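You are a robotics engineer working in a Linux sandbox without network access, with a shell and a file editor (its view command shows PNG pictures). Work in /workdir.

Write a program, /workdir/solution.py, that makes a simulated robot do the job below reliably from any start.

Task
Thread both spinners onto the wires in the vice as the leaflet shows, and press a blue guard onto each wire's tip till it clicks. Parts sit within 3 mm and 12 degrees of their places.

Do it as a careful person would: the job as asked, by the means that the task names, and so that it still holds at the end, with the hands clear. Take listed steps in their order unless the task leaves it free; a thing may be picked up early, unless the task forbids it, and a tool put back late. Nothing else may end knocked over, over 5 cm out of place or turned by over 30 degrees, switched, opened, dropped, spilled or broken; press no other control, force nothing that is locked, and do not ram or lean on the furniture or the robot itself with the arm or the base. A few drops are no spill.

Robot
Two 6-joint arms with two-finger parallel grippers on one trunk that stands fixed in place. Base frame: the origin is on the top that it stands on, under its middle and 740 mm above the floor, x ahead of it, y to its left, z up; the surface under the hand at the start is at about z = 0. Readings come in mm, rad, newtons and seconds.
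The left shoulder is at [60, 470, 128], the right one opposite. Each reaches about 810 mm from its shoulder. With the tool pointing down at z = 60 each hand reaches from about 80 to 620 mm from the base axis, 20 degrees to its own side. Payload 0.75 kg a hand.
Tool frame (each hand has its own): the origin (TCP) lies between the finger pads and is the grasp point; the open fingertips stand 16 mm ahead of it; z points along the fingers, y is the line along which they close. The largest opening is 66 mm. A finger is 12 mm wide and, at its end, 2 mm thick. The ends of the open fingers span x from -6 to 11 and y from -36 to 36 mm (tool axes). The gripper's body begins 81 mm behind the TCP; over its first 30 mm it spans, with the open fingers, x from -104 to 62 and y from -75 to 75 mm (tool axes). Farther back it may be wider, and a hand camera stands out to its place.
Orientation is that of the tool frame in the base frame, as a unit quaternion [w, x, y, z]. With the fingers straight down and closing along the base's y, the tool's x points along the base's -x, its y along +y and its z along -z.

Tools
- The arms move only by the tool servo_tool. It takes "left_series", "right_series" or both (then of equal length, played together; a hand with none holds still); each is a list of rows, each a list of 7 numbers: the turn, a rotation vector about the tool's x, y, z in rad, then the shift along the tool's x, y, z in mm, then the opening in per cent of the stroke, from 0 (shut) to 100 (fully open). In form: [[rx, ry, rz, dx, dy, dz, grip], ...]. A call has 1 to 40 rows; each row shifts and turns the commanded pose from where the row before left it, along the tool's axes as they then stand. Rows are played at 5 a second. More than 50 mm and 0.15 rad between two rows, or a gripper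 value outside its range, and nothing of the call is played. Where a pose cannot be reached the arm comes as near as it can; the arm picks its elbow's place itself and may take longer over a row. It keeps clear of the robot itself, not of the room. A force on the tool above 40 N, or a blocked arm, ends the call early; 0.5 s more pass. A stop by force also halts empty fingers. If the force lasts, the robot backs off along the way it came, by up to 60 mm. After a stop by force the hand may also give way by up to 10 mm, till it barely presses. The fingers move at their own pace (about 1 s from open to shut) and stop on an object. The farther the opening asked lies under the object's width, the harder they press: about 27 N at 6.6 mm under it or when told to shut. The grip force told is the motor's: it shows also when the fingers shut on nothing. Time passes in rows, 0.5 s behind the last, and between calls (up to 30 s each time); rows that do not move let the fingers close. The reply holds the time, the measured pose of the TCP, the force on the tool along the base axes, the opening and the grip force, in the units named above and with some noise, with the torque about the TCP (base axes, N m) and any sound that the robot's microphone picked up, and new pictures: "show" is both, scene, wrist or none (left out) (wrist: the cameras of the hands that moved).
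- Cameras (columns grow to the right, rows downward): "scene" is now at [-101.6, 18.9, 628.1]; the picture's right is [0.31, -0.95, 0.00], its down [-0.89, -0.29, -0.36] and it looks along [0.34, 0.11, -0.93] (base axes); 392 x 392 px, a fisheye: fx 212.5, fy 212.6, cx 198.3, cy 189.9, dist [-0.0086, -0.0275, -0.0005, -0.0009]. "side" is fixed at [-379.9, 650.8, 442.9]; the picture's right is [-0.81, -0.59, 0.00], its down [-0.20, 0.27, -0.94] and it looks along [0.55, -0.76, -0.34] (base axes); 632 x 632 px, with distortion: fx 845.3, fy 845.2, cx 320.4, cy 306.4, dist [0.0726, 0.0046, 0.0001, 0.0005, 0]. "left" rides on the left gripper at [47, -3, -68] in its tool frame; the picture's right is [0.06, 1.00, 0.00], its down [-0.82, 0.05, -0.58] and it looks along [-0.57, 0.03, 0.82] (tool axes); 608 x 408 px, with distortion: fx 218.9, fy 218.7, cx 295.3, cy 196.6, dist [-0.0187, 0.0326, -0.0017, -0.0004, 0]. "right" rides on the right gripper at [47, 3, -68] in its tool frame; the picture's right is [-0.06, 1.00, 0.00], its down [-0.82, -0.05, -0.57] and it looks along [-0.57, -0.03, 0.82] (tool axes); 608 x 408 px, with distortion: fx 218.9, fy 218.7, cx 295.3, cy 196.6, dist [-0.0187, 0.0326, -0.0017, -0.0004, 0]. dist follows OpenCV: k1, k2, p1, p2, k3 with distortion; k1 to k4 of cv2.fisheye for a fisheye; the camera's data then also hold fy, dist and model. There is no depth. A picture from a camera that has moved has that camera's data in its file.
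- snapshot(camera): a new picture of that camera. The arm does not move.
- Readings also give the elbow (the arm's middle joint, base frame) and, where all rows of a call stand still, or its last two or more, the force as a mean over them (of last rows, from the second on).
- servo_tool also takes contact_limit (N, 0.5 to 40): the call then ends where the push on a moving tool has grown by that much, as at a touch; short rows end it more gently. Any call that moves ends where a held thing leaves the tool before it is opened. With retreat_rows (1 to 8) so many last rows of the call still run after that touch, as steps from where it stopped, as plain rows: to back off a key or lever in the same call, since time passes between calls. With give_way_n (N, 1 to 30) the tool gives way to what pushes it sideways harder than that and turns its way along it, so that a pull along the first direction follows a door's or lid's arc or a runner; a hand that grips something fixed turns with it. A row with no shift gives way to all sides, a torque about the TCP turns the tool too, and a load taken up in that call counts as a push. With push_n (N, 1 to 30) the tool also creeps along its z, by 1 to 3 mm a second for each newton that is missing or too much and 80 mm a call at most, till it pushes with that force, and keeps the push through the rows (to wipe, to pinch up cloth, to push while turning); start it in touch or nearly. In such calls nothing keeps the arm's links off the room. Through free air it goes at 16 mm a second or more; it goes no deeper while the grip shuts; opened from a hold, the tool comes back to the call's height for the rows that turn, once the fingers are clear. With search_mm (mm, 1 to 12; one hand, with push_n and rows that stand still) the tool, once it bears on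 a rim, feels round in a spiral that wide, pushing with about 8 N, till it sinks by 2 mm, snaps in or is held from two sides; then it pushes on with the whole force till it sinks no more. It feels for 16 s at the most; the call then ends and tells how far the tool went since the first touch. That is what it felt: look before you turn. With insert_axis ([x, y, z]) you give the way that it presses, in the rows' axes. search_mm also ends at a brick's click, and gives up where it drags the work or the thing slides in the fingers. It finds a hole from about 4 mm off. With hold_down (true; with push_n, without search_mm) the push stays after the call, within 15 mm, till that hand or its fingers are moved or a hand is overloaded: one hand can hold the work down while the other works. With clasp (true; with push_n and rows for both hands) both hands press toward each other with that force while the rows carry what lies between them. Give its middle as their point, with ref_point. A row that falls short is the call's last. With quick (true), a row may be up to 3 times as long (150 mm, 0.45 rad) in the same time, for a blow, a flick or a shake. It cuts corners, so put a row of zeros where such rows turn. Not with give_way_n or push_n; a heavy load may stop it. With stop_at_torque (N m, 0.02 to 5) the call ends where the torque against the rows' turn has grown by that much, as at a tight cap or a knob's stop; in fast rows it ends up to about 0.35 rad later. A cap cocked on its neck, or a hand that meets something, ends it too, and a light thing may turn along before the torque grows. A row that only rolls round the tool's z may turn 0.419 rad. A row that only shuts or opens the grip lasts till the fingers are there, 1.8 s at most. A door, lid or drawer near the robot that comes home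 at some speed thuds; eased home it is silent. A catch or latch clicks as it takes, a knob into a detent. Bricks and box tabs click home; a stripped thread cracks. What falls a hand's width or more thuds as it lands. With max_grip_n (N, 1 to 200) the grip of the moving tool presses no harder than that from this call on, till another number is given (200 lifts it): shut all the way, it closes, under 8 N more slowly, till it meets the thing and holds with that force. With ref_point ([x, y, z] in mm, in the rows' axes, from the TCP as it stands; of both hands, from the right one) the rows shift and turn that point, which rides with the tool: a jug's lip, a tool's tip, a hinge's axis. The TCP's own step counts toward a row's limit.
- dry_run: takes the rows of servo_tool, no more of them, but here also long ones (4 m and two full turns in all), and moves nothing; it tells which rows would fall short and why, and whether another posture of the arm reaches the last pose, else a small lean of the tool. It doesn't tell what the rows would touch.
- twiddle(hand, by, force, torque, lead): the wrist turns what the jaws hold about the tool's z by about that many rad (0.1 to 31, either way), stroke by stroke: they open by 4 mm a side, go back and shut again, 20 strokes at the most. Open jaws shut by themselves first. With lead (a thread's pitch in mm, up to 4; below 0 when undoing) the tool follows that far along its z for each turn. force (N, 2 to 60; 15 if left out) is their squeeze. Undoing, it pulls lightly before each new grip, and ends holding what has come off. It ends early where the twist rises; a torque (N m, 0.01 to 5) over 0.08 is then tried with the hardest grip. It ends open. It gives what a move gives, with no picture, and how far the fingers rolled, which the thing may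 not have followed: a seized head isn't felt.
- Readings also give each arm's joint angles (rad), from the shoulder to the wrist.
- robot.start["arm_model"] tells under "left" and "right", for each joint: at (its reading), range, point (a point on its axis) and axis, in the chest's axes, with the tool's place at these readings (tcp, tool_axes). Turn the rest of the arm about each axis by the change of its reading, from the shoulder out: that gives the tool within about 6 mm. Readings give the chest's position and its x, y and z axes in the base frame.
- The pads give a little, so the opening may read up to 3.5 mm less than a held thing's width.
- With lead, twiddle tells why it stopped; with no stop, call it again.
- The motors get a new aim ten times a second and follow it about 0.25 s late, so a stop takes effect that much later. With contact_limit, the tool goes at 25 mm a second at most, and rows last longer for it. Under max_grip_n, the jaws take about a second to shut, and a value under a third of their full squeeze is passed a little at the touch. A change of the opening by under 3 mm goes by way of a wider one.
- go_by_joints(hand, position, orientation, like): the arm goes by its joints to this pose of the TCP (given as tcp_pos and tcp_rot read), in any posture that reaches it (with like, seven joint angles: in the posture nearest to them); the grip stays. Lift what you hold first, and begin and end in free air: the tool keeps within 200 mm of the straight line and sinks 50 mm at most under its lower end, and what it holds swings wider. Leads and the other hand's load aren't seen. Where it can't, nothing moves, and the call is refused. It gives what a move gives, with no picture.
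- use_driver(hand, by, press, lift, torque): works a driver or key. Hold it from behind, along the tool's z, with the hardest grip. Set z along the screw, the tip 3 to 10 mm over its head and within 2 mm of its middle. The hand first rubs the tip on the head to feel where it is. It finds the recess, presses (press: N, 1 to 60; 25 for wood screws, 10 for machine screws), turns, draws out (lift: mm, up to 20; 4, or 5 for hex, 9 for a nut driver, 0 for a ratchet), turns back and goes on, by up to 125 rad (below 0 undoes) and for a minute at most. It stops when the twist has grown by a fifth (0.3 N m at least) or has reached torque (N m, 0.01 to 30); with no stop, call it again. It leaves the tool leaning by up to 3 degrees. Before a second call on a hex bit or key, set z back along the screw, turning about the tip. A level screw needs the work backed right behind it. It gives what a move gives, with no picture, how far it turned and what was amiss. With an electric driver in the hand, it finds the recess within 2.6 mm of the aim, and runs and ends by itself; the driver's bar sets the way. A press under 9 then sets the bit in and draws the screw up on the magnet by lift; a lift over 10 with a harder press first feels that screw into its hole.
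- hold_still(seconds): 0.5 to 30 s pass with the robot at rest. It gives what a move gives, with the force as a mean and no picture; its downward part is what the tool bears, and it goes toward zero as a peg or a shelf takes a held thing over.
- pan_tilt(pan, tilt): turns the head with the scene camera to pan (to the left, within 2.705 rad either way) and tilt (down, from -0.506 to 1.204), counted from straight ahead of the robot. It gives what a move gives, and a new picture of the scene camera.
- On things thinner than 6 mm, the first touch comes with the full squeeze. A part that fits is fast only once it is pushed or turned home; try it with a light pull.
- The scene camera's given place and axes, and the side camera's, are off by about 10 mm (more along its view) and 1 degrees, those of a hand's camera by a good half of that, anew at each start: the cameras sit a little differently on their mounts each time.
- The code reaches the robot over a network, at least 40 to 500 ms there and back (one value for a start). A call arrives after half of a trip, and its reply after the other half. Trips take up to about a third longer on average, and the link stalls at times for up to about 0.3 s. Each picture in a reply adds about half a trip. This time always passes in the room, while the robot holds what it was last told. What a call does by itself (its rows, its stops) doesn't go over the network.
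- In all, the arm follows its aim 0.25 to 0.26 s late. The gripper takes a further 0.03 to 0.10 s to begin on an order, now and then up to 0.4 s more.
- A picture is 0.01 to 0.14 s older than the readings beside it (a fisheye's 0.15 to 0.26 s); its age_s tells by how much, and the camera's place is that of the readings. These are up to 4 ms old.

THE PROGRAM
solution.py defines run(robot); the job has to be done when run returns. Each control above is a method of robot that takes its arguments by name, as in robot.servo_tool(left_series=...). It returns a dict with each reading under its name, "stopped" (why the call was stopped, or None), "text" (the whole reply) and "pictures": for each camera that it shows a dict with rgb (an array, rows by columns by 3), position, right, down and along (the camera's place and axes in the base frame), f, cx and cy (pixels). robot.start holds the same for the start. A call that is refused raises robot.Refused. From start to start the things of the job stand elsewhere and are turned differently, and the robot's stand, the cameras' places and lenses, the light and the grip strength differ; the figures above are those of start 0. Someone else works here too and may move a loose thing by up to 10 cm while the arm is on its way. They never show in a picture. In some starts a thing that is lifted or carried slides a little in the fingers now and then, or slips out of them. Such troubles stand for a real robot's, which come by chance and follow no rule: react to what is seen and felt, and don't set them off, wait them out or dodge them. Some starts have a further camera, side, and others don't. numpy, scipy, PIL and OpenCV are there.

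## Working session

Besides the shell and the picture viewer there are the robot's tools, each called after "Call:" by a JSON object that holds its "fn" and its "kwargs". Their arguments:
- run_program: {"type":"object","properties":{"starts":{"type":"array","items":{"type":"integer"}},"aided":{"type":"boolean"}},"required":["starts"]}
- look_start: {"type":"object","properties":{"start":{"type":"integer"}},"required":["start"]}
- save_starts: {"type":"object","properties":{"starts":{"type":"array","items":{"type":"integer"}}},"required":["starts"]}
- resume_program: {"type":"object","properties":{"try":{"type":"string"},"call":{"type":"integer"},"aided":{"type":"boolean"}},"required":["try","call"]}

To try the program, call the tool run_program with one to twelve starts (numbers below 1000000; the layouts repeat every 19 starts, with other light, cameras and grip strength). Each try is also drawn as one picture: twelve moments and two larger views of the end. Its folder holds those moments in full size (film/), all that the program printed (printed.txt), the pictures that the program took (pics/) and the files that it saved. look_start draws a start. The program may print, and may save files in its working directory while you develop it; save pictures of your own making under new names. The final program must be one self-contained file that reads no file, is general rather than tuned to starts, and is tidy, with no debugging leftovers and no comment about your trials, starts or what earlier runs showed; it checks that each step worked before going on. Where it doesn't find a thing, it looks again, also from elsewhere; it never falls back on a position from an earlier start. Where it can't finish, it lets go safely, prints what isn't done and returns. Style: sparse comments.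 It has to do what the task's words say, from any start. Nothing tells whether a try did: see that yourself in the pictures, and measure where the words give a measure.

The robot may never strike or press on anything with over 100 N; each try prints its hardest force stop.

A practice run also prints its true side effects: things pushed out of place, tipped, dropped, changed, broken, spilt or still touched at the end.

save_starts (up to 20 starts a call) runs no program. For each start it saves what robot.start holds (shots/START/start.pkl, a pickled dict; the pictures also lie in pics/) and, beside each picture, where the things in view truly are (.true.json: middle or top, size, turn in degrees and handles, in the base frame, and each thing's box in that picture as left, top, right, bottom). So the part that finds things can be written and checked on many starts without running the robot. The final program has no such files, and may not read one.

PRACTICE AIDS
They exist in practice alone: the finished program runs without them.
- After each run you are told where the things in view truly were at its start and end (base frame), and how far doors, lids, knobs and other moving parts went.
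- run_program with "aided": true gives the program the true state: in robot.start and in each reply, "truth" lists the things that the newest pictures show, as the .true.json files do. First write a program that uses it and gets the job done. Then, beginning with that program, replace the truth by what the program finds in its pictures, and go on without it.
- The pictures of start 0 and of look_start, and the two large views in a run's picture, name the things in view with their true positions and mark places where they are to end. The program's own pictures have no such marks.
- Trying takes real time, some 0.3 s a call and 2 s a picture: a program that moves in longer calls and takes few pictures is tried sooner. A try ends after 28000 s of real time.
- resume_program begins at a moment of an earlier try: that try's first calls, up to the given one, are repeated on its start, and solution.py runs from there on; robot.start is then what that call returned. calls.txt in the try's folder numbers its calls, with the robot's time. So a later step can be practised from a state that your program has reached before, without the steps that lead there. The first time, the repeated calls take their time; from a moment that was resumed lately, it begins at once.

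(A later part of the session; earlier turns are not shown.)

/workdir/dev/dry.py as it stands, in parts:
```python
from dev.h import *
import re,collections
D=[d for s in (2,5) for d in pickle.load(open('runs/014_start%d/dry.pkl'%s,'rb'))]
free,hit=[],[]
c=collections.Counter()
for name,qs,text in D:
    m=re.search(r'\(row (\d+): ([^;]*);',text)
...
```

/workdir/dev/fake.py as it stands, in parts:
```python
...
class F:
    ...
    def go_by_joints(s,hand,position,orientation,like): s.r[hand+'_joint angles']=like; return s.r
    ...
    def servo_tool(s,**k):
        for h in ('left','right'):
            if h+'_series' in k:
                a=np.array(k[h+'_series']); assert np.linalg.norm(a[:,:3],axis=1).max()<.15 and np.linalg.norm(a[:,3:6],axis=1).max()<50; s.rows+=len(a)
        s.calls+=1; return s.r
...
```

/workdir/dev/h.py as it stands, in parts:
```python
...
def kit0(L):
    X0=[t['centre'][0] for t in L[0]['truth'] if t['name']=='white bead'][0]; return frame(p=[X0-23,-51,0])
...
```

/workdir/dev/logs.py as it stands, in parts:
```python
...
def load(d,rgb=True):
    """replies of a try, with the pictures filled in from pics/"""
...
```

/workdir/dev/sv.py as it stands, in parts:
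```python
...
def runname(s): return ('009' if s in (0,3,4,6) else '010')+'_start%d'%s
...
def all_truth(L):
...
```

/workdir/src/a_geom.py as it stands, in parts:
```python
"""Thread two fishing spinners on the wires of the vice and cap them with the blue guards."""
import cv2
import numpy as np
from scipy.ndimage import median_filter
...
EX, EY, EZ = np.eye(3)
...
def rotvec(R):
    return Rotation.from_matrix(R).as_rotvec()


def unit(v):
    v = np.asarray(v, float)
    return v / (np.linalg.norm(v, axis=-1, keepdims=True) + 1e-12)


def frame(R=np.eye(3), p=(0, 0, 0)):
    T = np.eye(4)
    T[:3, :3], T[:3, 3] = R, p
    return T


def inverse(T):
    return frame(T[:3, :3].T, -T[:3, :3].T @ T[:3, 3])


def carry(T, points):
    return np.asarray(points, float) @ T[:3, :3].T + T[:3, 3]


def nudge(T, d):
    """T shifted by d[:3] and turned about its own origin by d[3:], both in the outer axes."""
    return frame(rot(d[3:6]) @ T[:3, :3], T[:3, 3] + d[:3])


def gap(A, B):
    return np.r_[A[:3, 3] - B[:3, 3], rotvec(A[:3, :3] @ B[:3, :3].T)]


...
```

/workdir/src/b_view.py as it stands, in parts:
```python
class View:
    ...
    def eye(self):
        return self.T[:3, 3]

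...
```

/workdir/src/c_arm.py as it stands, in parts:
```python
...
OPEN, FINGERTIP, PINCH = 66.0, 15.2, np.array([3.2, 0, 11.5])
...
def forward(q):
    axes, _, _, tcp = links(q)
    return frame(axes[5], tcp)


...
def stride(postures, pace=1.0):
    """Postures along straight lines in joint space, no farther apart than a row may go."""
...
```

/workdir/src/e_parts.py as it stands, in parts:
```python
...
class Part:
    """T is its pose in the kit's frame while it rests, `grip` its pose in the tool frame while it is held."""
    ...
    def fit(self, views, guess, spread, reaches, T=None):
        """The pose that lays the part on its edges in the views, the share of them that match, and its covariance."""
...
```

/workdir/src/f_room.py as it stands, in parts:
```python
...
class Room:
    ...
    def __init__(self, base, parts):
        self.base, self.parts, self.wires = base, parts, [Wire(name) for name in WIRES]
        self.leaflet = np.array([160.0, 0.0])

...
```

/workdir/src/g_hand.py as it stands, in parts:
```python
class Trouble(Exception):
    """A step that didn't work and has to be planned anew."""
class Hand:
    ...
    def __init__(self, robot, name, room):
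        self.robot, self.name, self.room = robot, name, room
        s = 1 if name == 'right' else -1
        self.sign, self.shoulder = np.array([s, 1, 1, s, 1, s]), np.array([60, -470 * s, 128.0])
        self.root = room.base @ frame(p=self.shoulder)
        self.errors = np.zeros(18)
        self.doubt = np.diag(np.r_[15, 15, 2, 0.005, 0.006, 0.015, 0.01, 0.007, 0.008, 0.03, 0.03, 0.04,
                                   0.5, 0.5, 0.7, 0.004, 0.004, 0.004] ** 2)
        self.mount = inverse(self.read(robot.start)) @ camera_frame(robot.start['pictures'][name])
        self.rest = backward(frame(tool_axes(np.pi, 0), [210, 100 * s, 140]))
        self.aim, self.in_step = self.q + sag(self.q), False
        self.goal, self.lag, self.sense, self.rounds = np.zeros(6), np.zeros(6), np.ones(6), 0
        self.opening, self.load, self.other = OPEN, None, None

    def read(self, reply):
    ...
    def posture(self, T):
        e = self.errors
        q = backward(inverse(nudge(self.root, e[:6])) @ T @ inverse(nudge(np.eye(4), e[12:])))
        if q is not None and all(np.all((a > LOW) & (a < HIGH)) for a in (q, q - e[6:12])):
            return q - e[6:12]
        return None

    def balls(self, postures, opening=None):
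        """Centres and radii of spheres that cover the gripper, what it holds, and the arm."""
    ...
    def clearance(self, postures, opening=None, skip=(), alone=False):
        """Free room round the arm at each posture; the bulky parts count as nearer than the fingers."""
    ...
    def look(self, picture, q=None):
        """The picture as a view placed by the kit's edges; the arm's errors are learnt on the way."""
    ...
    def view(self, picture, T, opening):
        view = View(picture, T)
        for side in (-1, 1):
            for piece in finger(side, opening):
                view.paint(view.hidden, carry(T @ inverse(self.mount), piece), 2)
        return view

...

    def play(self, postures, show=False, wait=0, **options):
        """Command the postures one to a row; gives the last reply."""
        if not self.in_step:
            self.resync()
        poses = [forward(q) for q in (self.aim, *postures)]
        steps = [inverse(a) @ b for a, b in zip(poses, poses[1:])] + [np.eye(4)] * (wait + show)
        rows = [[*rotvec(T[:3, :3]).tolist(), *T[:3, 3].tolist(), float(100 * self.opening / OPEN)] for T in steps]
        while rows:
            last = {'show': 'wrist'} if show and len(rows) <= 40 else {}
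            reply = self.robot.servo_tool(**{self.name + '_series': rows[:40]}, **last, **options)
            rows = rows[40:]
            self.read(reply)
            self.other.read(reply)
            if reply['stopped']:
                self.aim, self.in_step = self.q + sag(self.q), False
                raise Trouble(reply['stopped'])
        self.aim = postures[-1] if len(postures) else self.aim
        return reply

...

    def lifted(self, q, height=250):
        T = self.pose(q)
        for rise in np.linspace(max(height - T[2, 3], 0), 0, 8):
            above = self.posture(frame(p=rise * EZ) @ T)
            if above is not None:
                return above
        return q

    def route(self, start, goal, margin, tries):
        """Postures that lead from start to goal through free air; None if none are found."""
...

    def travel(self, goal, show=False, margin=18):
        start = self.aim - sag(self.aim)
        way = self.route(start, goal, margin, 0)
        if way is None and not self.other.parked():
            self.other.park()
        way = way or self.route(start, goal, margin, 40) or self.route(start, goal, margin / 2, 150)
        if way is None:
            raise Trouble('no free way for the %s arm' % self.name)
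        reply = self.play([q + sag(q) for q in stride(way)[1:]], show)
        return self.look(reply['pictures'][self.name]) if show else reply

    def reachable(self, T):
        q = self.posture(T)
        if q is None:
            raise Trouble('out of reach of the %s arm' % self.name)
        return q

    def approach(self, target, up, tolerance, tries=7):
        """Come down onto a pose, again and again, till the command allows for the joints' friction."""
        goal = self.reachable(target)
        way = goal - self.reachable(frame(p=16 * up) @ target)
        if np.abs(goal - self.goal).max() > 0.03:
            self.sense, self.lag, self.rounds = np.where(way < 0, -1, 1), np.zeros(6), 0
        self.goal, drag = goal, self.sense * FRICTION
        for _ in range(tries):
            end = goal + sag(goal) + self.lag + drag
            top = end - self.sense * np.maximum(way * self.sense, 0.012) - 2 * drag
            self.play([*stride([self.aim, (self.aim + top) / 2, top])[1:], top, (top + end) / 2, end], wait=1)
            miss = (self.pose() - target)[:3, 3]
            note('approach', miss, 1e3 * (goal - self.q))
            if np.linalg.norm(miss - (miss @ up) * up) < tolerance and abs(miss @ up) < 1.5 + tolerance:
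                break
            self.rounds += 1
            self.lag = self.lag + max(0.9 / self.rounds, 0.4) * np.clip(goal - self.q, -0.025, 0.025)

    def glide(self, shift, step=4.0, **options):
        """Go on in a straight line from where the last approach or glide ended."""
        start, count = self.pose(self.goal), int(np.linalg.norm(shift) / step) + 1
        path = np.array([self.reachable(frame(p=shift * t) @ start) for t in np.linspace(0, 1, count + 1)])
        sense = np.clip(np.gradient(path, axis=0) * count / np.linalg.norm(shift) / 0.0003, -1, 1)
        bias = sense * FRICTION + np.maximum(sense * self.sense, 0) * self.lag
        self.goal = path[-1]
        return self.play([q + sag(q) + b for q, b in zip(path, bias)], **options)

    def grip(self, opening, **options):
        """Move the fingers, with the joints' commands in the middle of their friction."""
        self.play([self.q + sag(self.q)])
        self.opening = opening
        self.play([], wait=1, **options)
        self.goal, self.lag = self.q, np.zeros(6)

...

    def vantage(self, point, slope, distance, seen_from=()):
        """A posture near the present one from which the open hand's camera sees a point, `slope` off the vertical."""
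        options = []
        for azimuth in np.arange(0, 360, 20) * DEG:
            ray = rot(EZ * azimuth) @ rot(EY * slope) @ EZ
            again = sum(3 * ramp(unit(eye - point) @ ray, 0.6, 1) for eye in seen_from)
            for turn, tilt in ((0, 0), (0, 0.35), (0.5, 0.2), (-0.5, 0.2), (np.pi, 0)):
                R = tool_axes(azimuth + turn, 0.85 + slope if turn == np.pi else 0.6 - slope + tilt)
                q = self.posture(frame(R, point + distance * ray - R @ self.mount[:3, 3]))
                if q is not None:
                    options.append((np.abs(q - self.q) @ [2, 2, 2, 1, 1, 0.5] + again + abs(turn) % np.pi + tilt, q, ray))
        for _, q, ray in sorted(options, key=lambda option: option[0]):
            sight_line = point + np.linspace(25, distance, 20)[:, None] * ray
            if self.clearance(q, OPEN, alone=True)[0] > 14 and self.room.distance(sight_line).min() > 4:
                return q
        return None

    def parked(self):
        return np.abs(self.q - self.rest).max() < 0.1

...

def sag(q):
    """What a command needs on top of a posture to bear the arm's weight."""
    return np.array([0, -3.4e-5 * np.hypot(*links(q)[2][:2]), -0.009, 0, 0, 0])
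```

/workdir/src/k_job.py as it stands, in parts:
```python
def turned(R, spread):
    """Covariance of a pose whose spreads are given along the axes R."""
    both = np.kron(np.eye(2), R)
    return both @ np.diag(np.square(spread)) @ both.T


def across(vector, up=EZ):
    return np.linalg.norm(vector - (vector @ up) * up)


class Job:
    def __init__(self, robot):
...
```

```bash
cd /workdir; for s in 2 3 5; do echo == $s; grep -E 'PRESS|!!|entered|on wire blue|NO CLICK' runs/013_start$s/notes.txt | awk '/PRESS|!!|on wire|NO CL/' | cut -c1-130 | tail -42; done
```

```text
== 2
373 t888 PRESS [ 0.56 -0.31 -2.4 ] [-0.54 0.2 1.63] [-1.00 -1.40 6.50] 11.50
374 t889 !! None [heard: snap]
374 t889 PRESS [ 0.25 0.26 -4.42] [-0.22 -0.38 0.66] [-0.20 2.50 13.40] 11.50
375 t891 PRESS [ 0.27 0.18 -7.61] [-0.22 -0.25 0.82] [-1.30 0.30 17.20] 11.40
376 t892 PRESS [ 0.39 0.16 -10.48] [-0.33 -0.19 0.68] [-0.60 0.40 17.30] 11.40
377 t894 PRESS [ 0.56 -0.33 -12.82] [-0.49 0.35 -0.01] [-1.10 -0.20 20.50] 11.40
378 t895 PRESS [ 0.71 -0.52 -13.9 ] [-0.64 0.56 -1.95] [-1.90 -1.50 23.70] 10.80
379 t897 PRESS [ 0.86 -0.96 -13.15] [-0.78 1.03 -5.71] [-2.00 -0.20 22.10] 11.10
380 t898 PRESS [ 0.85 -1.12 -14.48] [-0.75 1.2 -7.38] [-2.70 -1.30 21.60] 11.20
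381 t900 PRESS [ 1.03 -1.22 -15.16] [-0.94 1.32 -9.71] [-3.20 -2.50 22.90] 10.80
382 t901 PRESS [ 1.09 -1.39 -16.17] [ -1.  1.5 -11.71] [-1.50 -3.00 24.10] 10.70
383 t902 PRESS [ 0.95 -1.46 -19.03] [ -0.85 1.58 -11.85] [-3.50 -2.20 29.90] 10.40
384 t904 PRESS [ 1.01 -1.6 -21.83] [ -0.9 1.74 -12.05] [-3.40 -1.80 34.10] 10.40
384 t904 NO CLICK
385 t905 !! None [heard: pop]
386 t906 !! None [heard: snap]
388 t911 on wire blue guard 0.95 [-0.35 -0.21 0.43] [-0.35 -0.21 4.43 0.01 0.02 -0. ] 104.59 True
407 t957 PRESS [ 0.39 0.14 -1.63] [-0.29 0.17 1.21] [2.10 -8.20 4.20] 11.00
408 t958 PRESS [ 0.51 -0.09 -4.54] [-0.38 0.32 1.14] [2.90 -7.30 5.80] 11.00
409 t960 PRESS [ 0.58 -0.07 -7.49] [-0.43 0.23 1.09] [2.40 -5.60 9.00] 11.00
410 t961 PRESS [ 0.68 0.01 -10.35] [-0.51 0.09 0.96] [1.40 -3.00 8.50] 11.00
411 t963 !! None [heard: snap]
411 t963 PRESS [ 0.57 -0.47 -12.45] [-0.42 0.56 0.07] [1.40 -1.20 13.50] 11.00
412 t964 PRESS [ 0.34 -0.65 -15.27] [-0.2 0.68 -0.09] [0.30 1.80 14.30] 11.00
413 t966 PRESS [ 0.26 -0.7 -18.15] [-0.11 0.67 -0.2 ] [1.50 0.50 17.70] 11.00
414 t967 PRESS [ 0.06 -1.01 -20.97] [ 0.12 0.9 -0.36] [1.90 1.00 20.60] 11.00
415 t969 PRESS [ 0.07 -0.93 -23.83] [ 0.1 0.76 -0.48] [1.30 2.30 23.00] 11.10
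416 t970 PRESS [ 0.02 -1.01 -26.45] [ 0.16 0.78 -0.84] [2.20 2.70 27.00] 11.10
417 t972 PRESS [ -0.11 -0.78 -29.39] [ 0.27 0.53 -0.89] [0.10 6.00 25.10] 11.10
418 t973 PRESS [ 0.46 -0.25 -24.28] [-0.36 0.05 -8.99] [0.50 3.70 21.90] 10.80
419 t975 PRESS [ 0.62 -0.06 -24.55] [ -0.52 -0.15 -11.72] [-0.70 4.00 22.70] 10.70
420 t976 PRESS [ 0.8 0.19 -26.52] [ -0.7 -0.41 -12.75] [1.10 3.70 28.30] 10.30
420 t976 NO CLICK
424 t983 on wire blue guard 0.93 [ 0.19 -0.14 -0.8 ] [ 0.19 -0.14 3.2 -0.01 -0.02 0.01] -164.23 True
== 3
460 t1036 PRESS [-0.2 -0.4 -2.88] [0.11 0.47 1.42] [1.90 2.30 9.00] 11.10
461 t1037 !! None [heard: snap]
461 t1037 PRESS [-0.12 -0.06 -4.97] [0.04 0.16 0.52] [1.60 1.00 10.50] 11.10
462 t1038 PRESS [-0.23 -0.07 -7.79] [0.15 0.23 0.37] [0.30 -3.00 15.30] 11.10
463 t1040 PRESS [ -0.23 0.03 -10.82] [0.16 0.19 0.41] [0.30 -4.00 16.00] 11.10
464 t1041 PRESS [ -0.26 -0.18 -13.53] [0.24 0.5 0.16] [-0.40 -6.00 20.60] 11.10
465 t1042 PRESS [ 0.13 -0.93 -14.08] [-0.15 1.33 -2.27] [0.20 -4.50 20.30] 11.10
466 t1044 PRESS [ 0.4 -1.41 -15.76] [-0.43 1.85 -3.57] [-1.50 -6.00 23.00] 11.10
467 t1045 PRESS [ 0.24 -1.91 -17.38] [-0.26 2.4 -4.93] [-1.20 -6.60 21.30] 11.10
468 t1047 PRESS [ 0.4 -2.42 -17.91] [-0.41 2.98 -7.37] [-1.40 -5.10 22.80] 10.50
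469 t1048 PRESS [ 0.61 -3.18 -18.41] [-0.6 3.81 -9.85] [-1.10 -3.90 21.90] 10.40
470 t1049 PRESS [ 0.83 -3.52 -19.85] [ -0.83 4.18 -11.4 ] [-0.90 -4.00 23.50] 10.40
471 t1051 PRESS [ 0.87 -3.71 -21.35] [ -0.85 4.4 -12.89] [-2.00 -5.20 24.50] 10.30
472 t1052 PRESS [ 0.93 -4.09 -23.19] [ -0.91 4.79 -14.04] [-2.60 -6.40 29.40] 9.30
473 t1054 PRESS [ 0.93 -4.17 -26.06] [ -0.91 4.9 -14.16] [-1.20 -6.80 36.10] 9.30
473 t1054 NO CLICK
474 t1054 !! None [heard: pop]
477 t1062 on wire blue guard 0.95 [0.24 0.16 1.52] [ 0.24 0.16 5.52 0. -0.01 -0.03] 88.50 True
497 t1102 PRESS [ 0.04 -0.02 -1.96] [0.12 0.58 1.71] [2.00 7.20 5.00] 11.40
498 t1104 PRESS [-0.05 -0.14 -4.64] [0.23 0.75 1.39] [1.00 5.70 8.30] 11.40
499 t1105 PRESS [ 0.22 1.01 -7.91] [-0.04 -0.41 1.66] [0.00 -2.30 3.70] 11.40
500 t1106 !! None [heard: snap]
500 t1106 PRESS [-0.03 0.47 -9.57] [0.23 0.2 0.33] [-0.30 3.20 12.40] 11.40
501 t1108 PRESS [ 0.03 0.54 -12.45] [0.21 0.23 0.23] [0.10 2.40 14.20] 11.50
502 t1109 PRESS [ -0.03 0.62 -15.35] [0.3 0.21 0.14] [-0.40 -2.80 13.60] 11.50
503 t1111 PRESS [ -0.02 0.54 -18.35] [0.29 0.29 0.14] [-1.70 -2.30 18.80] 11.50
504 t1112 PRESS [ -0.02 0.43 -21.18] [ 0.3 0.45 -0.03] [-1.70 -3.10 21.40] 11.50
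505 t1113 PRESS [ -0.17 0.32 -22.51] [ 0.52 0.6 -1.67] [-0.20 -1.40 23.20] 11.50
506 t1115 PRESS [ -0.37 0.47 -23.68] [ 0.72 0.45 -3.5 ] [-1.90 -4.70 22.80] 10.90
507 t1116 PRESS [ -0.51 0.1 -23.21] [ 0.87 0.82 -6.96] [-1.70 -5.90 21.90] 10.60
508 t1118 PRESS [ -0.8 0.16 -23.11] [ 1.18 0.76 -10.06] [-1.60 -4.90 21.60] 10.50
509 t1119 PRESS [ -0.98 -0.07 -23.42] [ 1.36 1. -12.75] [-1.60 -3.80 24.00] 10.50
510 t1120 PRESS [ -1.07 -0.21 -26.13] [ 1.45 1.15 -13.03] [-2.20 -3.30 29.70] 10.50
510 t1120 NO CLICK
511 t1121 !! None [heard: pop]
514 t1126 on wire blue guard 0.89 [-0.2 0. -0.09] [-0.2 0. 3.91 0.02 0.01 -0.04] -137.07 True
== 5
482 t1192 PRESS [ 0.81 -0.36 -1.73] [-0.76 0.33 1.92] [2.50 -11.90 2.90] 11.20
483 t1194 PRESS [ 0.73 -0.44 -4.46] [-0.65 0.36 1.69] [2.90 -11.00 4.20] 11.20
484 t1195 PRESS [ 0.75 -0.54 -7.37] [-0.66 0.42 1.63] [2.60 -10.00 6.10] 11.20
485 t1197 PRESS [ 0.63 -0.46 -10.3 ] [-0.52 0.27 1.62] [1.40 -8.40 7.60] 11.20
486 t1199 PRESS [ 0.8 -0.67 -13.32] [-0.68 0.42 1.69] [1.90 -8.90 8.40] 11.20
487 t1200 PRESS [ 0.77 -0.81 -16.1 ] [-0.62 0.49 1.52] [2.00 -8.10 9.10] 11.20
488 t1202 PRESS [ 0.79 -0.87 -19.26] [-0.64 0.54 1.69] [0.60 0.50 6.80] 11.20
489 t1204 !! None [heard: snap]
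489 t1204 PRESS [ 0.88 -0.75 -21.08] [-0.72 0.37 0.55] [0.90 -3.70 11.60] 11.10
490 t1205 PRESS [ 0.86 -0.67 -24.01] [-0.67 0.26 0.51] [1.00 -3.80 12.90] 11.20
491 t1207 PRESS [ 0.85 -0.6 -27.01] [-0.68 0.19 0.51] [-2.00 1.70 14.10] 11.10
492 t1208 PRESS [ 0.77 -0.49 -29.89] [-0.56 0.05 0.43] [-0.70 0.10 18.00] 11.10
493 t1210 PRESS [ 0.66 -0.4 -32.68] [-0.42 -0.14 0.3 ] [-1.80 5.90 18.60] 11.10
494 t1212 PRESS [ 0.66 -0.18 -35.68] [-0.41 -0.36 0.31] [-3.40 10.50 19.10] 11.10
495 t1213 PRESS [ 0.39 0.17 -38.28] [-0.11 -0.72 -0.07] [-3.00 5.10 26.20] 11.10
495 t1213 NO CLICK
500 t1230 on wire blue guard 0.90 [-0.22 -0.1 -0.17] [-0.22 -0.1 3.83 -0.01 0.01 -0.01] -90.79 True
520 t1281 PRESS [ 0.56 -0.35 -2.7 ] [-0.3 0.17 1.85] [3.80 -7.50 2.80] 11.10
521 t1283 PRESS [ 0.57 -0.3 -5.74] [-0.31 0.11 1.88] [3.50 -5.90 3.00] 11.10
522 t1284 PRESS [ 0.72 0.12 -8.58] [-0.45 -0.37 1.75] [2.50 -5.80 7.30] 11.10
523 t1286 PRESS [ 0.81 0.01 -11.46] [-0.5 -0.34 1.65] [3.40 -4.90 9.90] 11.10
524 t1288 PRESS [ 0.95 -0.15 -14.27] [-0.62 -0.26 1.48] [3.20 -4.40 10.30] 11.10
525 t1289 !! None [heard: snap]
525 t1289 PRESS [ 0.85 -0.62 -16.49] [-0.5 0.18 0.71] [1.00 -1.10 6.90] 11.10
526 t1291 PRESS [ 0.98 -0.58 -19.4 ] [-0.64 0.12 0.63] [0.70 -0.40 13.10] 11.10
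527 t1293 PRESS [ 0.93 -0.55 -22.46] [-0.58 0.02 0.71] [2.20 1.10 15.90] 11.10
528 t1294 PRESS [ 1.02 -0.46 -25.28] [-0.64 -0.14 0.55] [1.60 1.20 17.70] 11.10
529 t1296 PRESS [ 1.02 -0.37 -28.25] [-0.65 -0.27 0.54] [0.50 4.00 21.20] 11.10
530 t1297 PRESS [ 0.87 -0.41 -30.78] [-0.49 -0.29 0.1 ] [-0.80 6.60 18.50] 11.10
531 t1299 PRESS [ 0.9 -0.31 -33.47] [-0.52 -0.41 -0.2 ] [1.20 4.60 28.00] 11.10
532 t1301 PRESS [ 1.56 0.2 -33.97] [-1.21 -0.95 -2.68] [-0.30 5.80 26.20] 11.10
533 t1302 PRESS [ 1.76 1.04 -33.67] [-1.42 -1.83 -5.96] [-1.30 4.30 26.80] 11.20
533 t1302 NO CLICK
537 t1310 on wire blue guard 0.96 [ 0.34 -0.06 -0.26] [ 0.34 -0.06 3.74 -0.01 -0.03 0.02] -118.65 True
```

```bash
cd /workdir; export OMP_NUM_THREADS=1 OPENBLAS_NUM_THREADS=1
ls runs/013_start2 | head -20; cat > dev/th2.py <<'E'
from dev.th import *
def measure(part,view,P):
    view.hidden[:]=0
    expected=view.tool@part.taken; y=view.tool[:3,1]
    side=unit(np.cross(y,expected[:3,3]-view.eye)); axes=np.c_[side,y,np.cross(side,y)]
    T,share,_=part.fit([view],expected,turned(axes,[P['n'],.3,.6,.02,P['nr'],.02]),(4,4,3))
    slid=[part.fit([view],expected,turned(axes,[3,.4,P['d'],.03,P['r'],.03]),P['reach'],frame(p=s*side)@expected) for s in P['starts']]
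    moved,better,_=max(slid,key=lambda f:f[1]-P['pen']*np.linalg.norm(gap(f[0],expected)[:3]))
    return moved if better>share+P['th'] else T
base=dict(n=.6,nr=.04,d=1.2,r=.2,reach=(8,4,4,3),starts=(0,-3,3),pen=0,th=.1)
VAR=[{},dict(d=2),dict(th=.06),dict(th=.14),dict(reach=(4,4,3,3),starts=(0,-2,2,-4,4)),dict(reach=(4,4,3,3),starts=(0,-2,2,-4,4),d=2,pen=.01),dict(r=.1),dict(n=.9,nr=.07)]
def one(i):
    d=S[i]; T,share=ref(d); p=Part(d['name']); G=inverse(d['tool'])@T; v=mk(d); out=[]
    for mode in (0,1,2):
        rng=np.random.default_rng(i+1000*mode)
        if mode==0: e=rng.normal(0,[.4,.15,.4,.005,.015,.005])
        else:
            a=rng.uniform(0,6.28); r=rng.uniform(1.5,4); e=np.array([r*np.cos(a),0,r*np.sin(a),0,rng.uniform(-.2,.2)*(mode==2),0])
        p.grip=p.taken=nudge(G,e)
        out.append([across(carry(measure(p,v,{**base,**V}),-p.shape.half*EZ)-carry(T,-p.shape.half*EZ)) for V in VAR])
    return out
if __name__=='__main__':
    from multiprocessing import Pool
    cv2.setNumThreads(1)
    I=[i for i,d in enumerate(S) if (d['tool']@d['grip'])[2,3]>170]
    R=np.array(Pool(2).map(one,I))
    for k,V in enumerate(VAR): print(' | '.join('%.2f %.3f %.3f'%(R[:,m,k].mean(),(R[:,m,k]>1).mean(),(R[:,m,k]>1.8).mean()) for m in range(3)),V)
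E
time python3 -m dev.th2
```

```text
calls.txt
extra.pkl
film
film.png
index.pkl
log.pkl
notes.txt
pics
printed.txt
solution.py
0.16 0.034 0.010 | 0.50 0.136 0.058 | 0.56 0.199 0.053 {}
0.13 0.019 0.005 | 0.49 0.121 0.063 | 0.54 0.189 0.049 {'d': 2}
0.18 0.049 0.015 | 0.53 0.155 0.063 | 0.54 0.194 0.049 {'th': 0.06}
0.15 0.029 0.010 | 0.50 0.121 0.058 | 0.58 0.194 0.058 {'th': 0.14}
0.16 0.034 0.019 | 0.47 0.121 0.063 | 0.58 0.214 0.063 {'reach': (4, 4, 3, 3), 'starts': (0, -2, 2, -4, 4)}
0.17 0.034 0.024 | 0.46 0.121 0.058 | 0.57 0.218 0.073 {'reach': (4, 4, 3, 3), 'starts': (0, -2, 2, -4, 4), 'd': 2, 'pen': 0.01}
0.13 0.019 0.000 | 0.48 0.107 0.053 | 0.60 0.204 0.073 {'r': 0.1}
0.17 0.034 0.010 | 0.50 0.155 0.053 | 0.56 0.194 0.063 {'n': 0.9, 'nr': 0.07}
real	3m54.301s
user	7m27.153s
sys	0m1.630s
```

```bash
cd /workdir; export OMP_NUM_THREADS=1 OPENBLAS_NUM_THREADS=1; cp -r src data/keep/src_ctx4; python3 - <<'E'
from dev.ed import sub
import re
f='g_hand.py'
sub(f,"self.aim, self.in_step = self.q + sag(self.q), False\n        self.goal,","self.aim, self.drift = self.q + sag(self.q), np.inf\n        self.goal,")
s=open('src/'+f).read()
a=s.index("    def play(self"); b=s.index("    def lifted(")
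s=s[:a]+'''    def play(self, postures, show=False, wait=0):
        """Command the postures one after the other; gives the last reply."""
        poses = [forward(q) for q in stride([self.aim, *postures])]
        steps = [inverse(a) @ b for a, b in zip(poses, poses[1:])] + [np.eye(4)] * (wait + show)
        rows = [[*rotvec(T[:3, :3]).tolist(), *T[:3, 3].tolist(), float(100 * self.opening / OPEN)] for T in steps]
        self.drift += len(rows)
        while rows:
            last = {'show': 'wrist'} if show and len(rows) <= 40 else {}
            reply = self.robot.servo_tool(**{self.name + '_series': rows[:40]}, **last)
            rows = rows[40:]
            self.heed(reply)
        self.aim = postures[-1] if len(postures) else self.aim
        return reply

    def heed(self, reply):
        self.read(reply)
        self.other.read(reply)
        self.room.clicks += re.findall(r'\\b(snap|pop)\\b', reply['text'])
        faults = [reply['stopped']] if reply['stopped'] else re.findall('.*(?:out of reach|leant on).*', reply['text'])
        if faults:
            self.aim, self.drift = self.q + sag(self.q), np.inf
            raise Trouble(faults[0])

    def resync(self):
        """Make the commanded pose known again, by ordering the arm to where it is."""
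        T = forward(self.aim)
        x, y, z, w = Rotation.from_matrix(T[:3, :3]).as_quat().tolist()
        with suppress(self.robot.Refused):
            self.heed(self.robot.go_by_joints(hand=self.name, position=(T[:3, 3] + self.shoulder).tolist(),
                                              orientation=[w, x, y, z], like=np.insert(self.aim * self.sign, 2, 0).tolist()))
            self.drift = 0

'''+s[b:]
a=s.index("    def travel(self"); b=s.index("    def reachable(")
s=s[:a]+'''    def travel(self, goal, show=False, margin=18):
        if self.drift == np.inf or self.drift > 400 and not self.load and self.clearance(self.q)[0] > 20:
            self.resync()
        start = self.aim - sag(self.aim)
        way = self.route(start, goal, margin, 0)
        if way is None and goal is not self.rest:
            self.other.park()
        way = way or self.route(start, goal, margin, 40) or self.route(start, goal, margin / 2, 150)
        if way is None:
            raise Trouble('no free way for the %s arm' % self.name)
        reply = self.play([q + sag(q) for q in stride(way)[1:]], show)
        return self.look(reply['pictures'][self.name]) if show else reply

    def park(self):
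        if np.abs(self.q - self.rest).max() > 0.1:
            self.travel(self.rest)

'''+s[b:]
a=s.index("    def parked(self"); b=s.index("\n\ndef sag(")
s=s[:a].rstrip()+"\n"+s[b:]
open('src/'+f,'w').write(s)
sub(f,"self.play([*stride([self.aim, (self.aim + top) / 2, top])[1:], top, (top + end) / 2, end], wait=1)",
 "self.play([(self.aim + top) / 2, top, *(top + t * (end - top) for t in (0, 0.45, 0.72, 0.87, 0.95, 1))], wait=1)")
sub(f,"""            if np.linalg.norm(miss - (miss @ up) * up) < tolerance and abs(miss @ up) < 1.5 + tolerance:
                break
""","""            if across(miss, up) < tolerance and abs(miss @ up) < 1.5 + tolerance:
                return
""")
sub(f,"""np.clip(goal - self.q, -0.025, 0.025)
""","""np.clip(goal - self.q, -0.025, 0.025)
        if np.linalg.norm(miss) > 8:
            raise Trouble('the %s arm is held back' % self.name)
""")
sub(f,"def glide(self, shift, step=4.0, **options):","def glide(self, shift, step=4.0, show=False, wait=0):")
sub(f,"zip(path, bias)], **options)","zip(path, bias)], show, wait)")
sub(f,'''    def grip(self, opening, **options):
        """Move the fingers, with the joints' commands in the middle of their friction."""
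        self.play([self.q + sag(self.q)])
        self.opening = opening
        self.play([], wait=1, **options)
''','''    def grip(self, opening, push=0.0):
        """Move the fingers, with the joints' commands in the middle of their friction but for a share of their push."""
        easy = self.q + sag(self.q)
        self.play([easy + push * (self.aim - easy)])
        self.opening = opening
        self.play([], wait=1)
''')
sub(f,"""                return q
        return None

""" if False else """    def vantage(self,""","""    def vantage(self,""")
sub('a_geom.py',"import cv2\n","import re\nfrom contextlib import suppress\n\nimport cv2\n")
sub('a_geom.py',"def frame(R=","def across(vector, up=EZ):\n    return np.linalg.norm(vector - (vector @ up) * up)\n\n\ndef frame(R=")
sub('f_room.py',"self.leaflet = np.array([160.0, 0.0])","self.leaflet, self.clicks = np.array([160.0, 0.0]), ['pop']")
E
sed -n '/def vantage/,$p' src/g_hand.py; time python3 -m dev.tp
```

```text
    def vantage(self, point, slope, distance, seen_from=()):
        """A posture near the present one from which the open hand's camera sees a point, `slope` off the vertical."""
        options = []
        for azimuth in np.arange(0, 360, 20) * DEG:
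            ray = rot(EZ * azimuth) @ rot(EY * slope) @ EZ
            again = sum(3 * ramp(unit(eye - point) @ ray, 0.6, 1) for eye in seen_from)
            for turn, tilt in ((0, 0), (0, 0.35), (0.5, 0.2), (-0.5, 0.2), (np.pi, 0)):
                R = tool_axes(azimuth + turn, 0.85 + slope if turn == np.pi else 0.6 - slope + tilt)
                q = self.posture(frame(R, point + distance * ray - R @ self.mount[:3, 3]))
                if q is not None:
                    options.append((np.abs(q - self.q) @ [2, 2, 2, 1, 1, 0.5] + again + abs(turn) % np.pi + tilt, q, ray))
        for _, q, ray in sorted(options, key=lambda option: option[0]):
            sight_line = point + np.linspace(25, distance, 20)[:, None] * ray
            if self.clearance(q, OPEN, alone=True)[0] > 14 and self.room.distance(sight_line).min() > 4:
                return q
        return None


def sag(q):
    """What a command needs on top of a posture to bear the arm's weight."""
    return np.array([0, -3.4e-5 * np.hypot(*links(q)[2][:2]), -0.009, 0, 0, 0])
0: r16/31 r24/18 l16/20 r16/4 r16/4 r16/4 l16/4 l24/4 r16/4 r8/4 l16/4 NONE(brass blade [ 115. -140.    6.] any:True) r0/1 l24/4 l16/4 l24/4 l8/5 18s
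1: l16/31 r24/18 l16/20 r16/4 r16/4 r16/4 l16/4 l24/4 r16/4 r8/4 l16/4 r8/1(blade 2.6) r0/1 l24/4 l16/4 r16/4 l16/5 14s
2: r16/31 r-8/25 l16/20 r16/4 r16/4 r16/4 l16/4 l24/4 r16/4 r16/4 l16/4 r8/1 r0/1 l24/4 l16/4 r16/4 l16/5 15s
3: l16/31 r24/18 l16/20 r16/4 r16/4 r16/4 l16/4 l24/4 NONE(brass bell [-147.  -17.    7.] any:False) r8/4 l16/4 r8/1 r0/1 l24/4 l16/4 r16/4 r16/5 15s
4: r16/31 r24/18 l16/20 r16/4 r16/4 r16/4 l16/4 l24/4 r16/4 r8/4 l16/4 r80/1(blade 3.8) r32/1 l24/4 l16/4 r16/4 r16/5 17s
5: r16/31 r24/18 l16/20 r16/4 r16/4 r16/4 l16/4 r32/4 r16/4 r24/4 l16/4 r16/1 r-8/1 l24/4 l16/4 r24/4 l16/5 12s
6: r64/4 r24/18 l16/20 r16/4 l16/4 r16/4 l16/4 l24/4 r16/4 r8/4 l16/4 r8/1 r-8/1 l24/4 l16/4 r16/4 r16/5 13s
8: l64/4 r24/18 l16/20 r16/4 r72/4 r16/4 l16/4 l24/4 l8/4 r8/4 l16/4 r8/1 l0/1 l24/4 l16/4 r16/4 r16/5 16s
9: r64/4 r24/18 l16/20 r24/10 r16/4 NONE(silver body [-129.  -25.    4.] any:False) l16/4 r40/4 r16/4 r32/4 l16/4 r16/1 r16/1 l32/4 l16/4 r16/4 r56/5(guard 1.6) 12s
12: r24/40 r24/18 l16/20 r16/4 r16/4 l64/4 l16/4 l24/4 r16/4 r8/4 l16/4 r8/1 r0/1 l24/4 l16/4 r16/4 r16/5 12s
13: r16/31 r24/18 l16/20 r24/10 l16/4 r16/4 l16/4 r40/4 r-96/4(bell 2.1) r32/4 l16/4 r8/1 r8/1 l32/4 l16/4 l32/4 l88/5 11s
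14: r16/31 r24/18 l16/20 r16/4 r16/4 r16/4 l16/4 l24/4 r80/4 r8/4 l16/4 r8/1 l-16/1 l24/4 l16/4 r16/4 r16/5 12s
16: r16/31 r24/18 l16/20 r16/4 r16/4 r16/4 l16/4 l24/4 r16/4 r8/4 l16/4 r32/1(blade 3.5) r0/1 l24/4 l16/4 r16/4 l24/5 12s
18: r16/31 r24/18 l16/20 r16/4 r16/4 r16/4 l16/4 l24/4 r24/4 r16/4 l16/4 NONE(brass blade [ -30. -324.    7.] any:True) r0/1 l24/4 l16/4 r16/4 r0/5 12s
real	1m38.920s
user	3m2.504s
sys	0m6.071s
```

```bash
cd /workdir; export OMP_NUM_THREADS=1 OPENBLAS_NUM_THREADS=1; python3 -m dev.why 3 'brass bell' | cut -c1-190; python3 -m dev.why 0 'brass blade' | cut -c1-190;  python3 -m dev.why 9 'silver body' | cut -c1-190; python3 - <<'E'
from dev.sv import *
for s in (3,9):
    L=load(runname(s),False); print(kit0(L)[:3,3],[(t['name'],t['centre'],t['tilt']) for t in all_truth(L) if 'bell' in t['name'] or 'silver' in t['name']])
E
```

```text
[[  -0.29   -0.54    0.79 -147.05]
 [  -0.26    0.84    0.48  -17.3 ]
 [  -0.92   -0.07   -0.38    7.46]
 [   0.      0.      0.      1.  ]] [ 72.95 -68.3    7.46]
32
right 96.0 16.3 True 25.6 [-0.2  2.3  9.  11.6 18.5] 20 [-152.9   19.8   67.4] 2.9 [ 1.4  0.4  1.7  0.2  1.2 -2.4]
left 96.0 16.3 True 25.6 [-0.2  2.3  9.  11.6 18.5] 20 [-152.9   19.8   67.4] 2.9 [-1.5  0.7  1.3 -0.3  1.1  1.3]
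right 96.0 16.3 True 31.6 [-2.4  0.1  6.5  9.2 17.9] 20 [-154.5   22.4   67.4] 1.1 [ 1.4  0.4  1.7  0.2  1.2 -2.4]
left 96.0 16.3 True 31.6 [-2.4  0.1  6.5  9.2 17.9] 20 [-154.5   22.4   67.4] 1.1 [-1.5  0.7  1.3 -0.3  1.1  1.3]
right 104.0 8.3 True 25.6 [-3.3 -0.7  4.7  7.6 16.7] 20 [-160.2   15.4   68.8] 3.0 [ 1.5  0.4  1.8  0.1  1.1 -2.3]
left 104.0 8.3 True 25.6 [-3.3 -0.7  4.7  7.6 16.7] 20 [-160.2   15.4   68.8] 3.0 [-1.5  0.7  1.2 -0.1  1.2  1.1]
right 104.0 8.3 True 31.6 [-5.6 -2.9  2.   5.1 14.5] 20 [-161.8   18.    68.8] 1.2 [ 1.5  0.4  1.8  0.1  1.1 -2.3]
left 104.0 8.3 True 31.6 [-5.6 -2.9  2.   5.1 14.5] 20 [-161.8   18.    68.8] 1.2 [-1.5  0.7  1.2 -0.1  1.2  1.1]
left 112.0 0.3 True 31.6 [-10.2  -7.4  -1.7   1.4  11.1] 9 [-181.5   34.3  109. ] 1.3 [-1.6  0.8  1.1 -0.   1.3  1. ]
left 112.0 0.3 True 25.6 [-10.2  -7.4   0.6   4.1  13.4] 9 [-181.5   34.3  109. ] 3.1 [-1.6  0.8  1.1 -0.   1.3  1. ]
right 112.0 0.3 True 31.6 [-10.2  -7.4  -1.7   1.4  11.1] 9 [-181.5   34.3  109. ] 1.3 [ 1.5  0.3  1.8  0.   1.  -2.1]
right 112.0 0.3 True 25.6 [-10.2  -7.4   0.6   4.1  13.4] 9 [-181.5   34.3  109. ] 3.1 [ 1.5  0.3  1.8  0.   1.  -2.1]
[[   0.29    0.06    0.96  114.68]
 [   0.96    0.02   -0.29 -139.53]
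 [  -0.04    1.     -0.05    5.86]
 [   0.      0.      0.      1.  ]] [ 284.68 -190.53    5.86]
23
right 55.4 26.2 False 20.0 [1.1 3.6 3.7 4.5 5.5] 12 [ 124.4 -146.     3.1] 4.4 [ 0.7  0.3  1.9  0.5  1.1 -0.9]
right 8.0 26.2 False 20.0 [1.1 5.4 5.6 6.3 7.3] 24 [ 124.4 -145.8    3.1] 4.3 [0.6 0.3 1.9 0.5 1.1 2.3]
right 0.0 25.7 False 20.0 [1.  1.3 1.5 2.2 3.2] 26 [ 126.3 -139.8    3. ] 4.3 [0.7 0.4 1.8 0.4 1.2 2.4]
right 64.0 28.7 True 56.8 [-0.7  3.7  7.2 24.7 35.1] 25 [ 105.5 -167.6    9.9] 6.1 [ 0.7  0.4  1.8  0.4  1.3 -2.4]
right 63.4 25.7 False 20.0 [-0.8 -0.6 -0.4  0.4  1.3] 9 [ 213.5 -163.4   74.2] 4.3 [ 0.7  0.4  1.8  0.4  1.2 -0.8]
right -120.0 32.7 True 56.8 [-1.1  3.1  7.2 19.6 29.3] 25 [ 105.4 -167.6    9.5] 8.9 [ 0.7  0.4  1.8  0.4  1.3 -2.4]
right 64.0 28.7 True 62.8 [-1.1  3.2  7.  24.7 35.1] 25 [ 104.6 -170.5    9.9] 4.3 [ 0.7  0.4  1.8  0.4  1.3 -2.4]
right 56.0 36.7 True 56.8 [-1.3  2.5  6.1 14.  23.7] 25 [ 105.3 -167.6    9.2] 6.1 [ 0.6  0.5  1.8  0.5  1.4 -2.4]
right -120.0 32.7 True 62.8 [-1.5  2.6  7.  19.6 29.3] 25 [ 104.5 -170.5    9.5] 7.0 [ 0.7  0.4  1.8  0.4  1.3 -2.4]
right 56.0 36.7 True 62.8 [-1.8  2.   6.1 14.  23.7] 25 [ 104.4 -170.5    9.2] 4.3 [ 0.6  0.5  1.8  0.5  1.4 -2.4]
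right -128.0 40.7 True 56.8 [-6.8 -4.6 -2.1  5.8 15.5] 7 [ 246.1 -172.6  171.5] 9.4 [ 0.6  0.5  1.7  0.5  1.4 -2.5]
right -128.0 40.7 True 62.8 [-6.9 -4.7 -2.1  5.8 15.5] 7 [ 246.1 -172.6  171.3] 7.6 [ 0.6  0.5  1.7  0.5  1.4 -2.5]
[[   0.07   -1.     -0.04 -128.88]
 [  -0.11   -0.05    0.99  -25.14]
 [  -0.99   -0.06   -0.11    3.9 ]
 [   0.      0.      0.      1.  ]] [191.12 -76.14   3.9 ]
84
right 80.0 16.5 True 21.9 [-0.4  2.1  7.  21.9 24.9] 33 [-104.3  -15.3   47.2] 2.8 [ 1.3  0.5  1.5 -0.1  1.3  2.9]
left 80.0 16.5 True 21.9 [-0.4  2.1  7.  21.9 24.9] 33 [-104.3  -15.3   47.2] 2.8 [-1.3  0.7  1.3 -0.1  0.9  0.3]
left -96.0 12.5 True 21.9 [-0.4  2.1  7.1 22.  24.5] 33 [-104.2  -18.2   47.4] 4.3 [-1.3  0.7  1.2 -0.1  1.   0.2]
right -96.0 12.5 True 21.9 [-0.4  2.1  7.1 22.  24.5] 33 [-104.2  -18.2   47.4] 4.3 [ 1.3  0.5  1.6 -0.1  1.3  2.8]
right -104.0 20.5 True 21.9 [-0.5  1.9  6.7 15.9 18.7] 33 [-104.5  -12.5   46.7] 4.7 [ 1.3  0.6  1.5 -0.1  1.4  2.9]
left -104.0 20.5 True 21.9 [-0.5  1.9  6.7 15.9 18.7] 33 [-104.5  -12.5   46.7] 4.7 [-1.3  0.6  1.4 -0.1  0.8  0.3]
right 88.0 8.5 True 21.9 [-0.5  2.   7.  17.9 17.9] 33 [-104.1  -21.1   47.4] 2.8 [ 1.3  0.5  1.7 -0.1  1.2  2.8]
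left 88.0 8.5 True 21.9 [-0.5  2.   7.  17.9 17.9] 33 [-104.1  -21.1   47.4] 2.8 [-1.3  0.8  1.1 -0.   1.1  0.2]
left -88.0 8.5 True 21.9 [-0.7  1.7  6.4 21.2 23.8] 19 [-104.4  -14.8   46.4] 3.8 [-1.3  0.7  1.2 -0.   1.1 -2.9]
right -88.0 8.5 True 21.9 [-0.7  1.7  6.4 21.2 23.8] 19 [-104.4  -14.8   46.4] 3.8 [ 1.3  0.5  1.6 -0.1  1.2 -0.3]
right 88.0 4.5 True 21.9 [-0.7  1.7  6.5 17.2 17.2] 19 [-104.2  -17.6   46.7] 2.7 [ 1.3  0.4  1.7 -0.   1.1 -0.3]
left 88.0 4.5 True 21.9 [-0.7  1.7  6.5 17.2 17.2] 19 [-104.2  -17.6   46.7] 2.7 [-1.3  0.8  1.1 -0.   1.2 -2.9]
[220. -51.   0.] [('brass bell weight', [73.0, -68.0, 7.0], 116), ('silver twin blade', [143.0, -296.0, 15.0], 0), ('silver spinner body', [310.0, -94.0, 19.0], 0)]
[320. -51.   0.] [('brass bell weight', [295.0, -220.0, 16.0], 0), ('silver twin blade', [295.0, -359.0, 15.0], 0), ('silver spinner body', [192.0, -79.0, 10.0], 0)]
```

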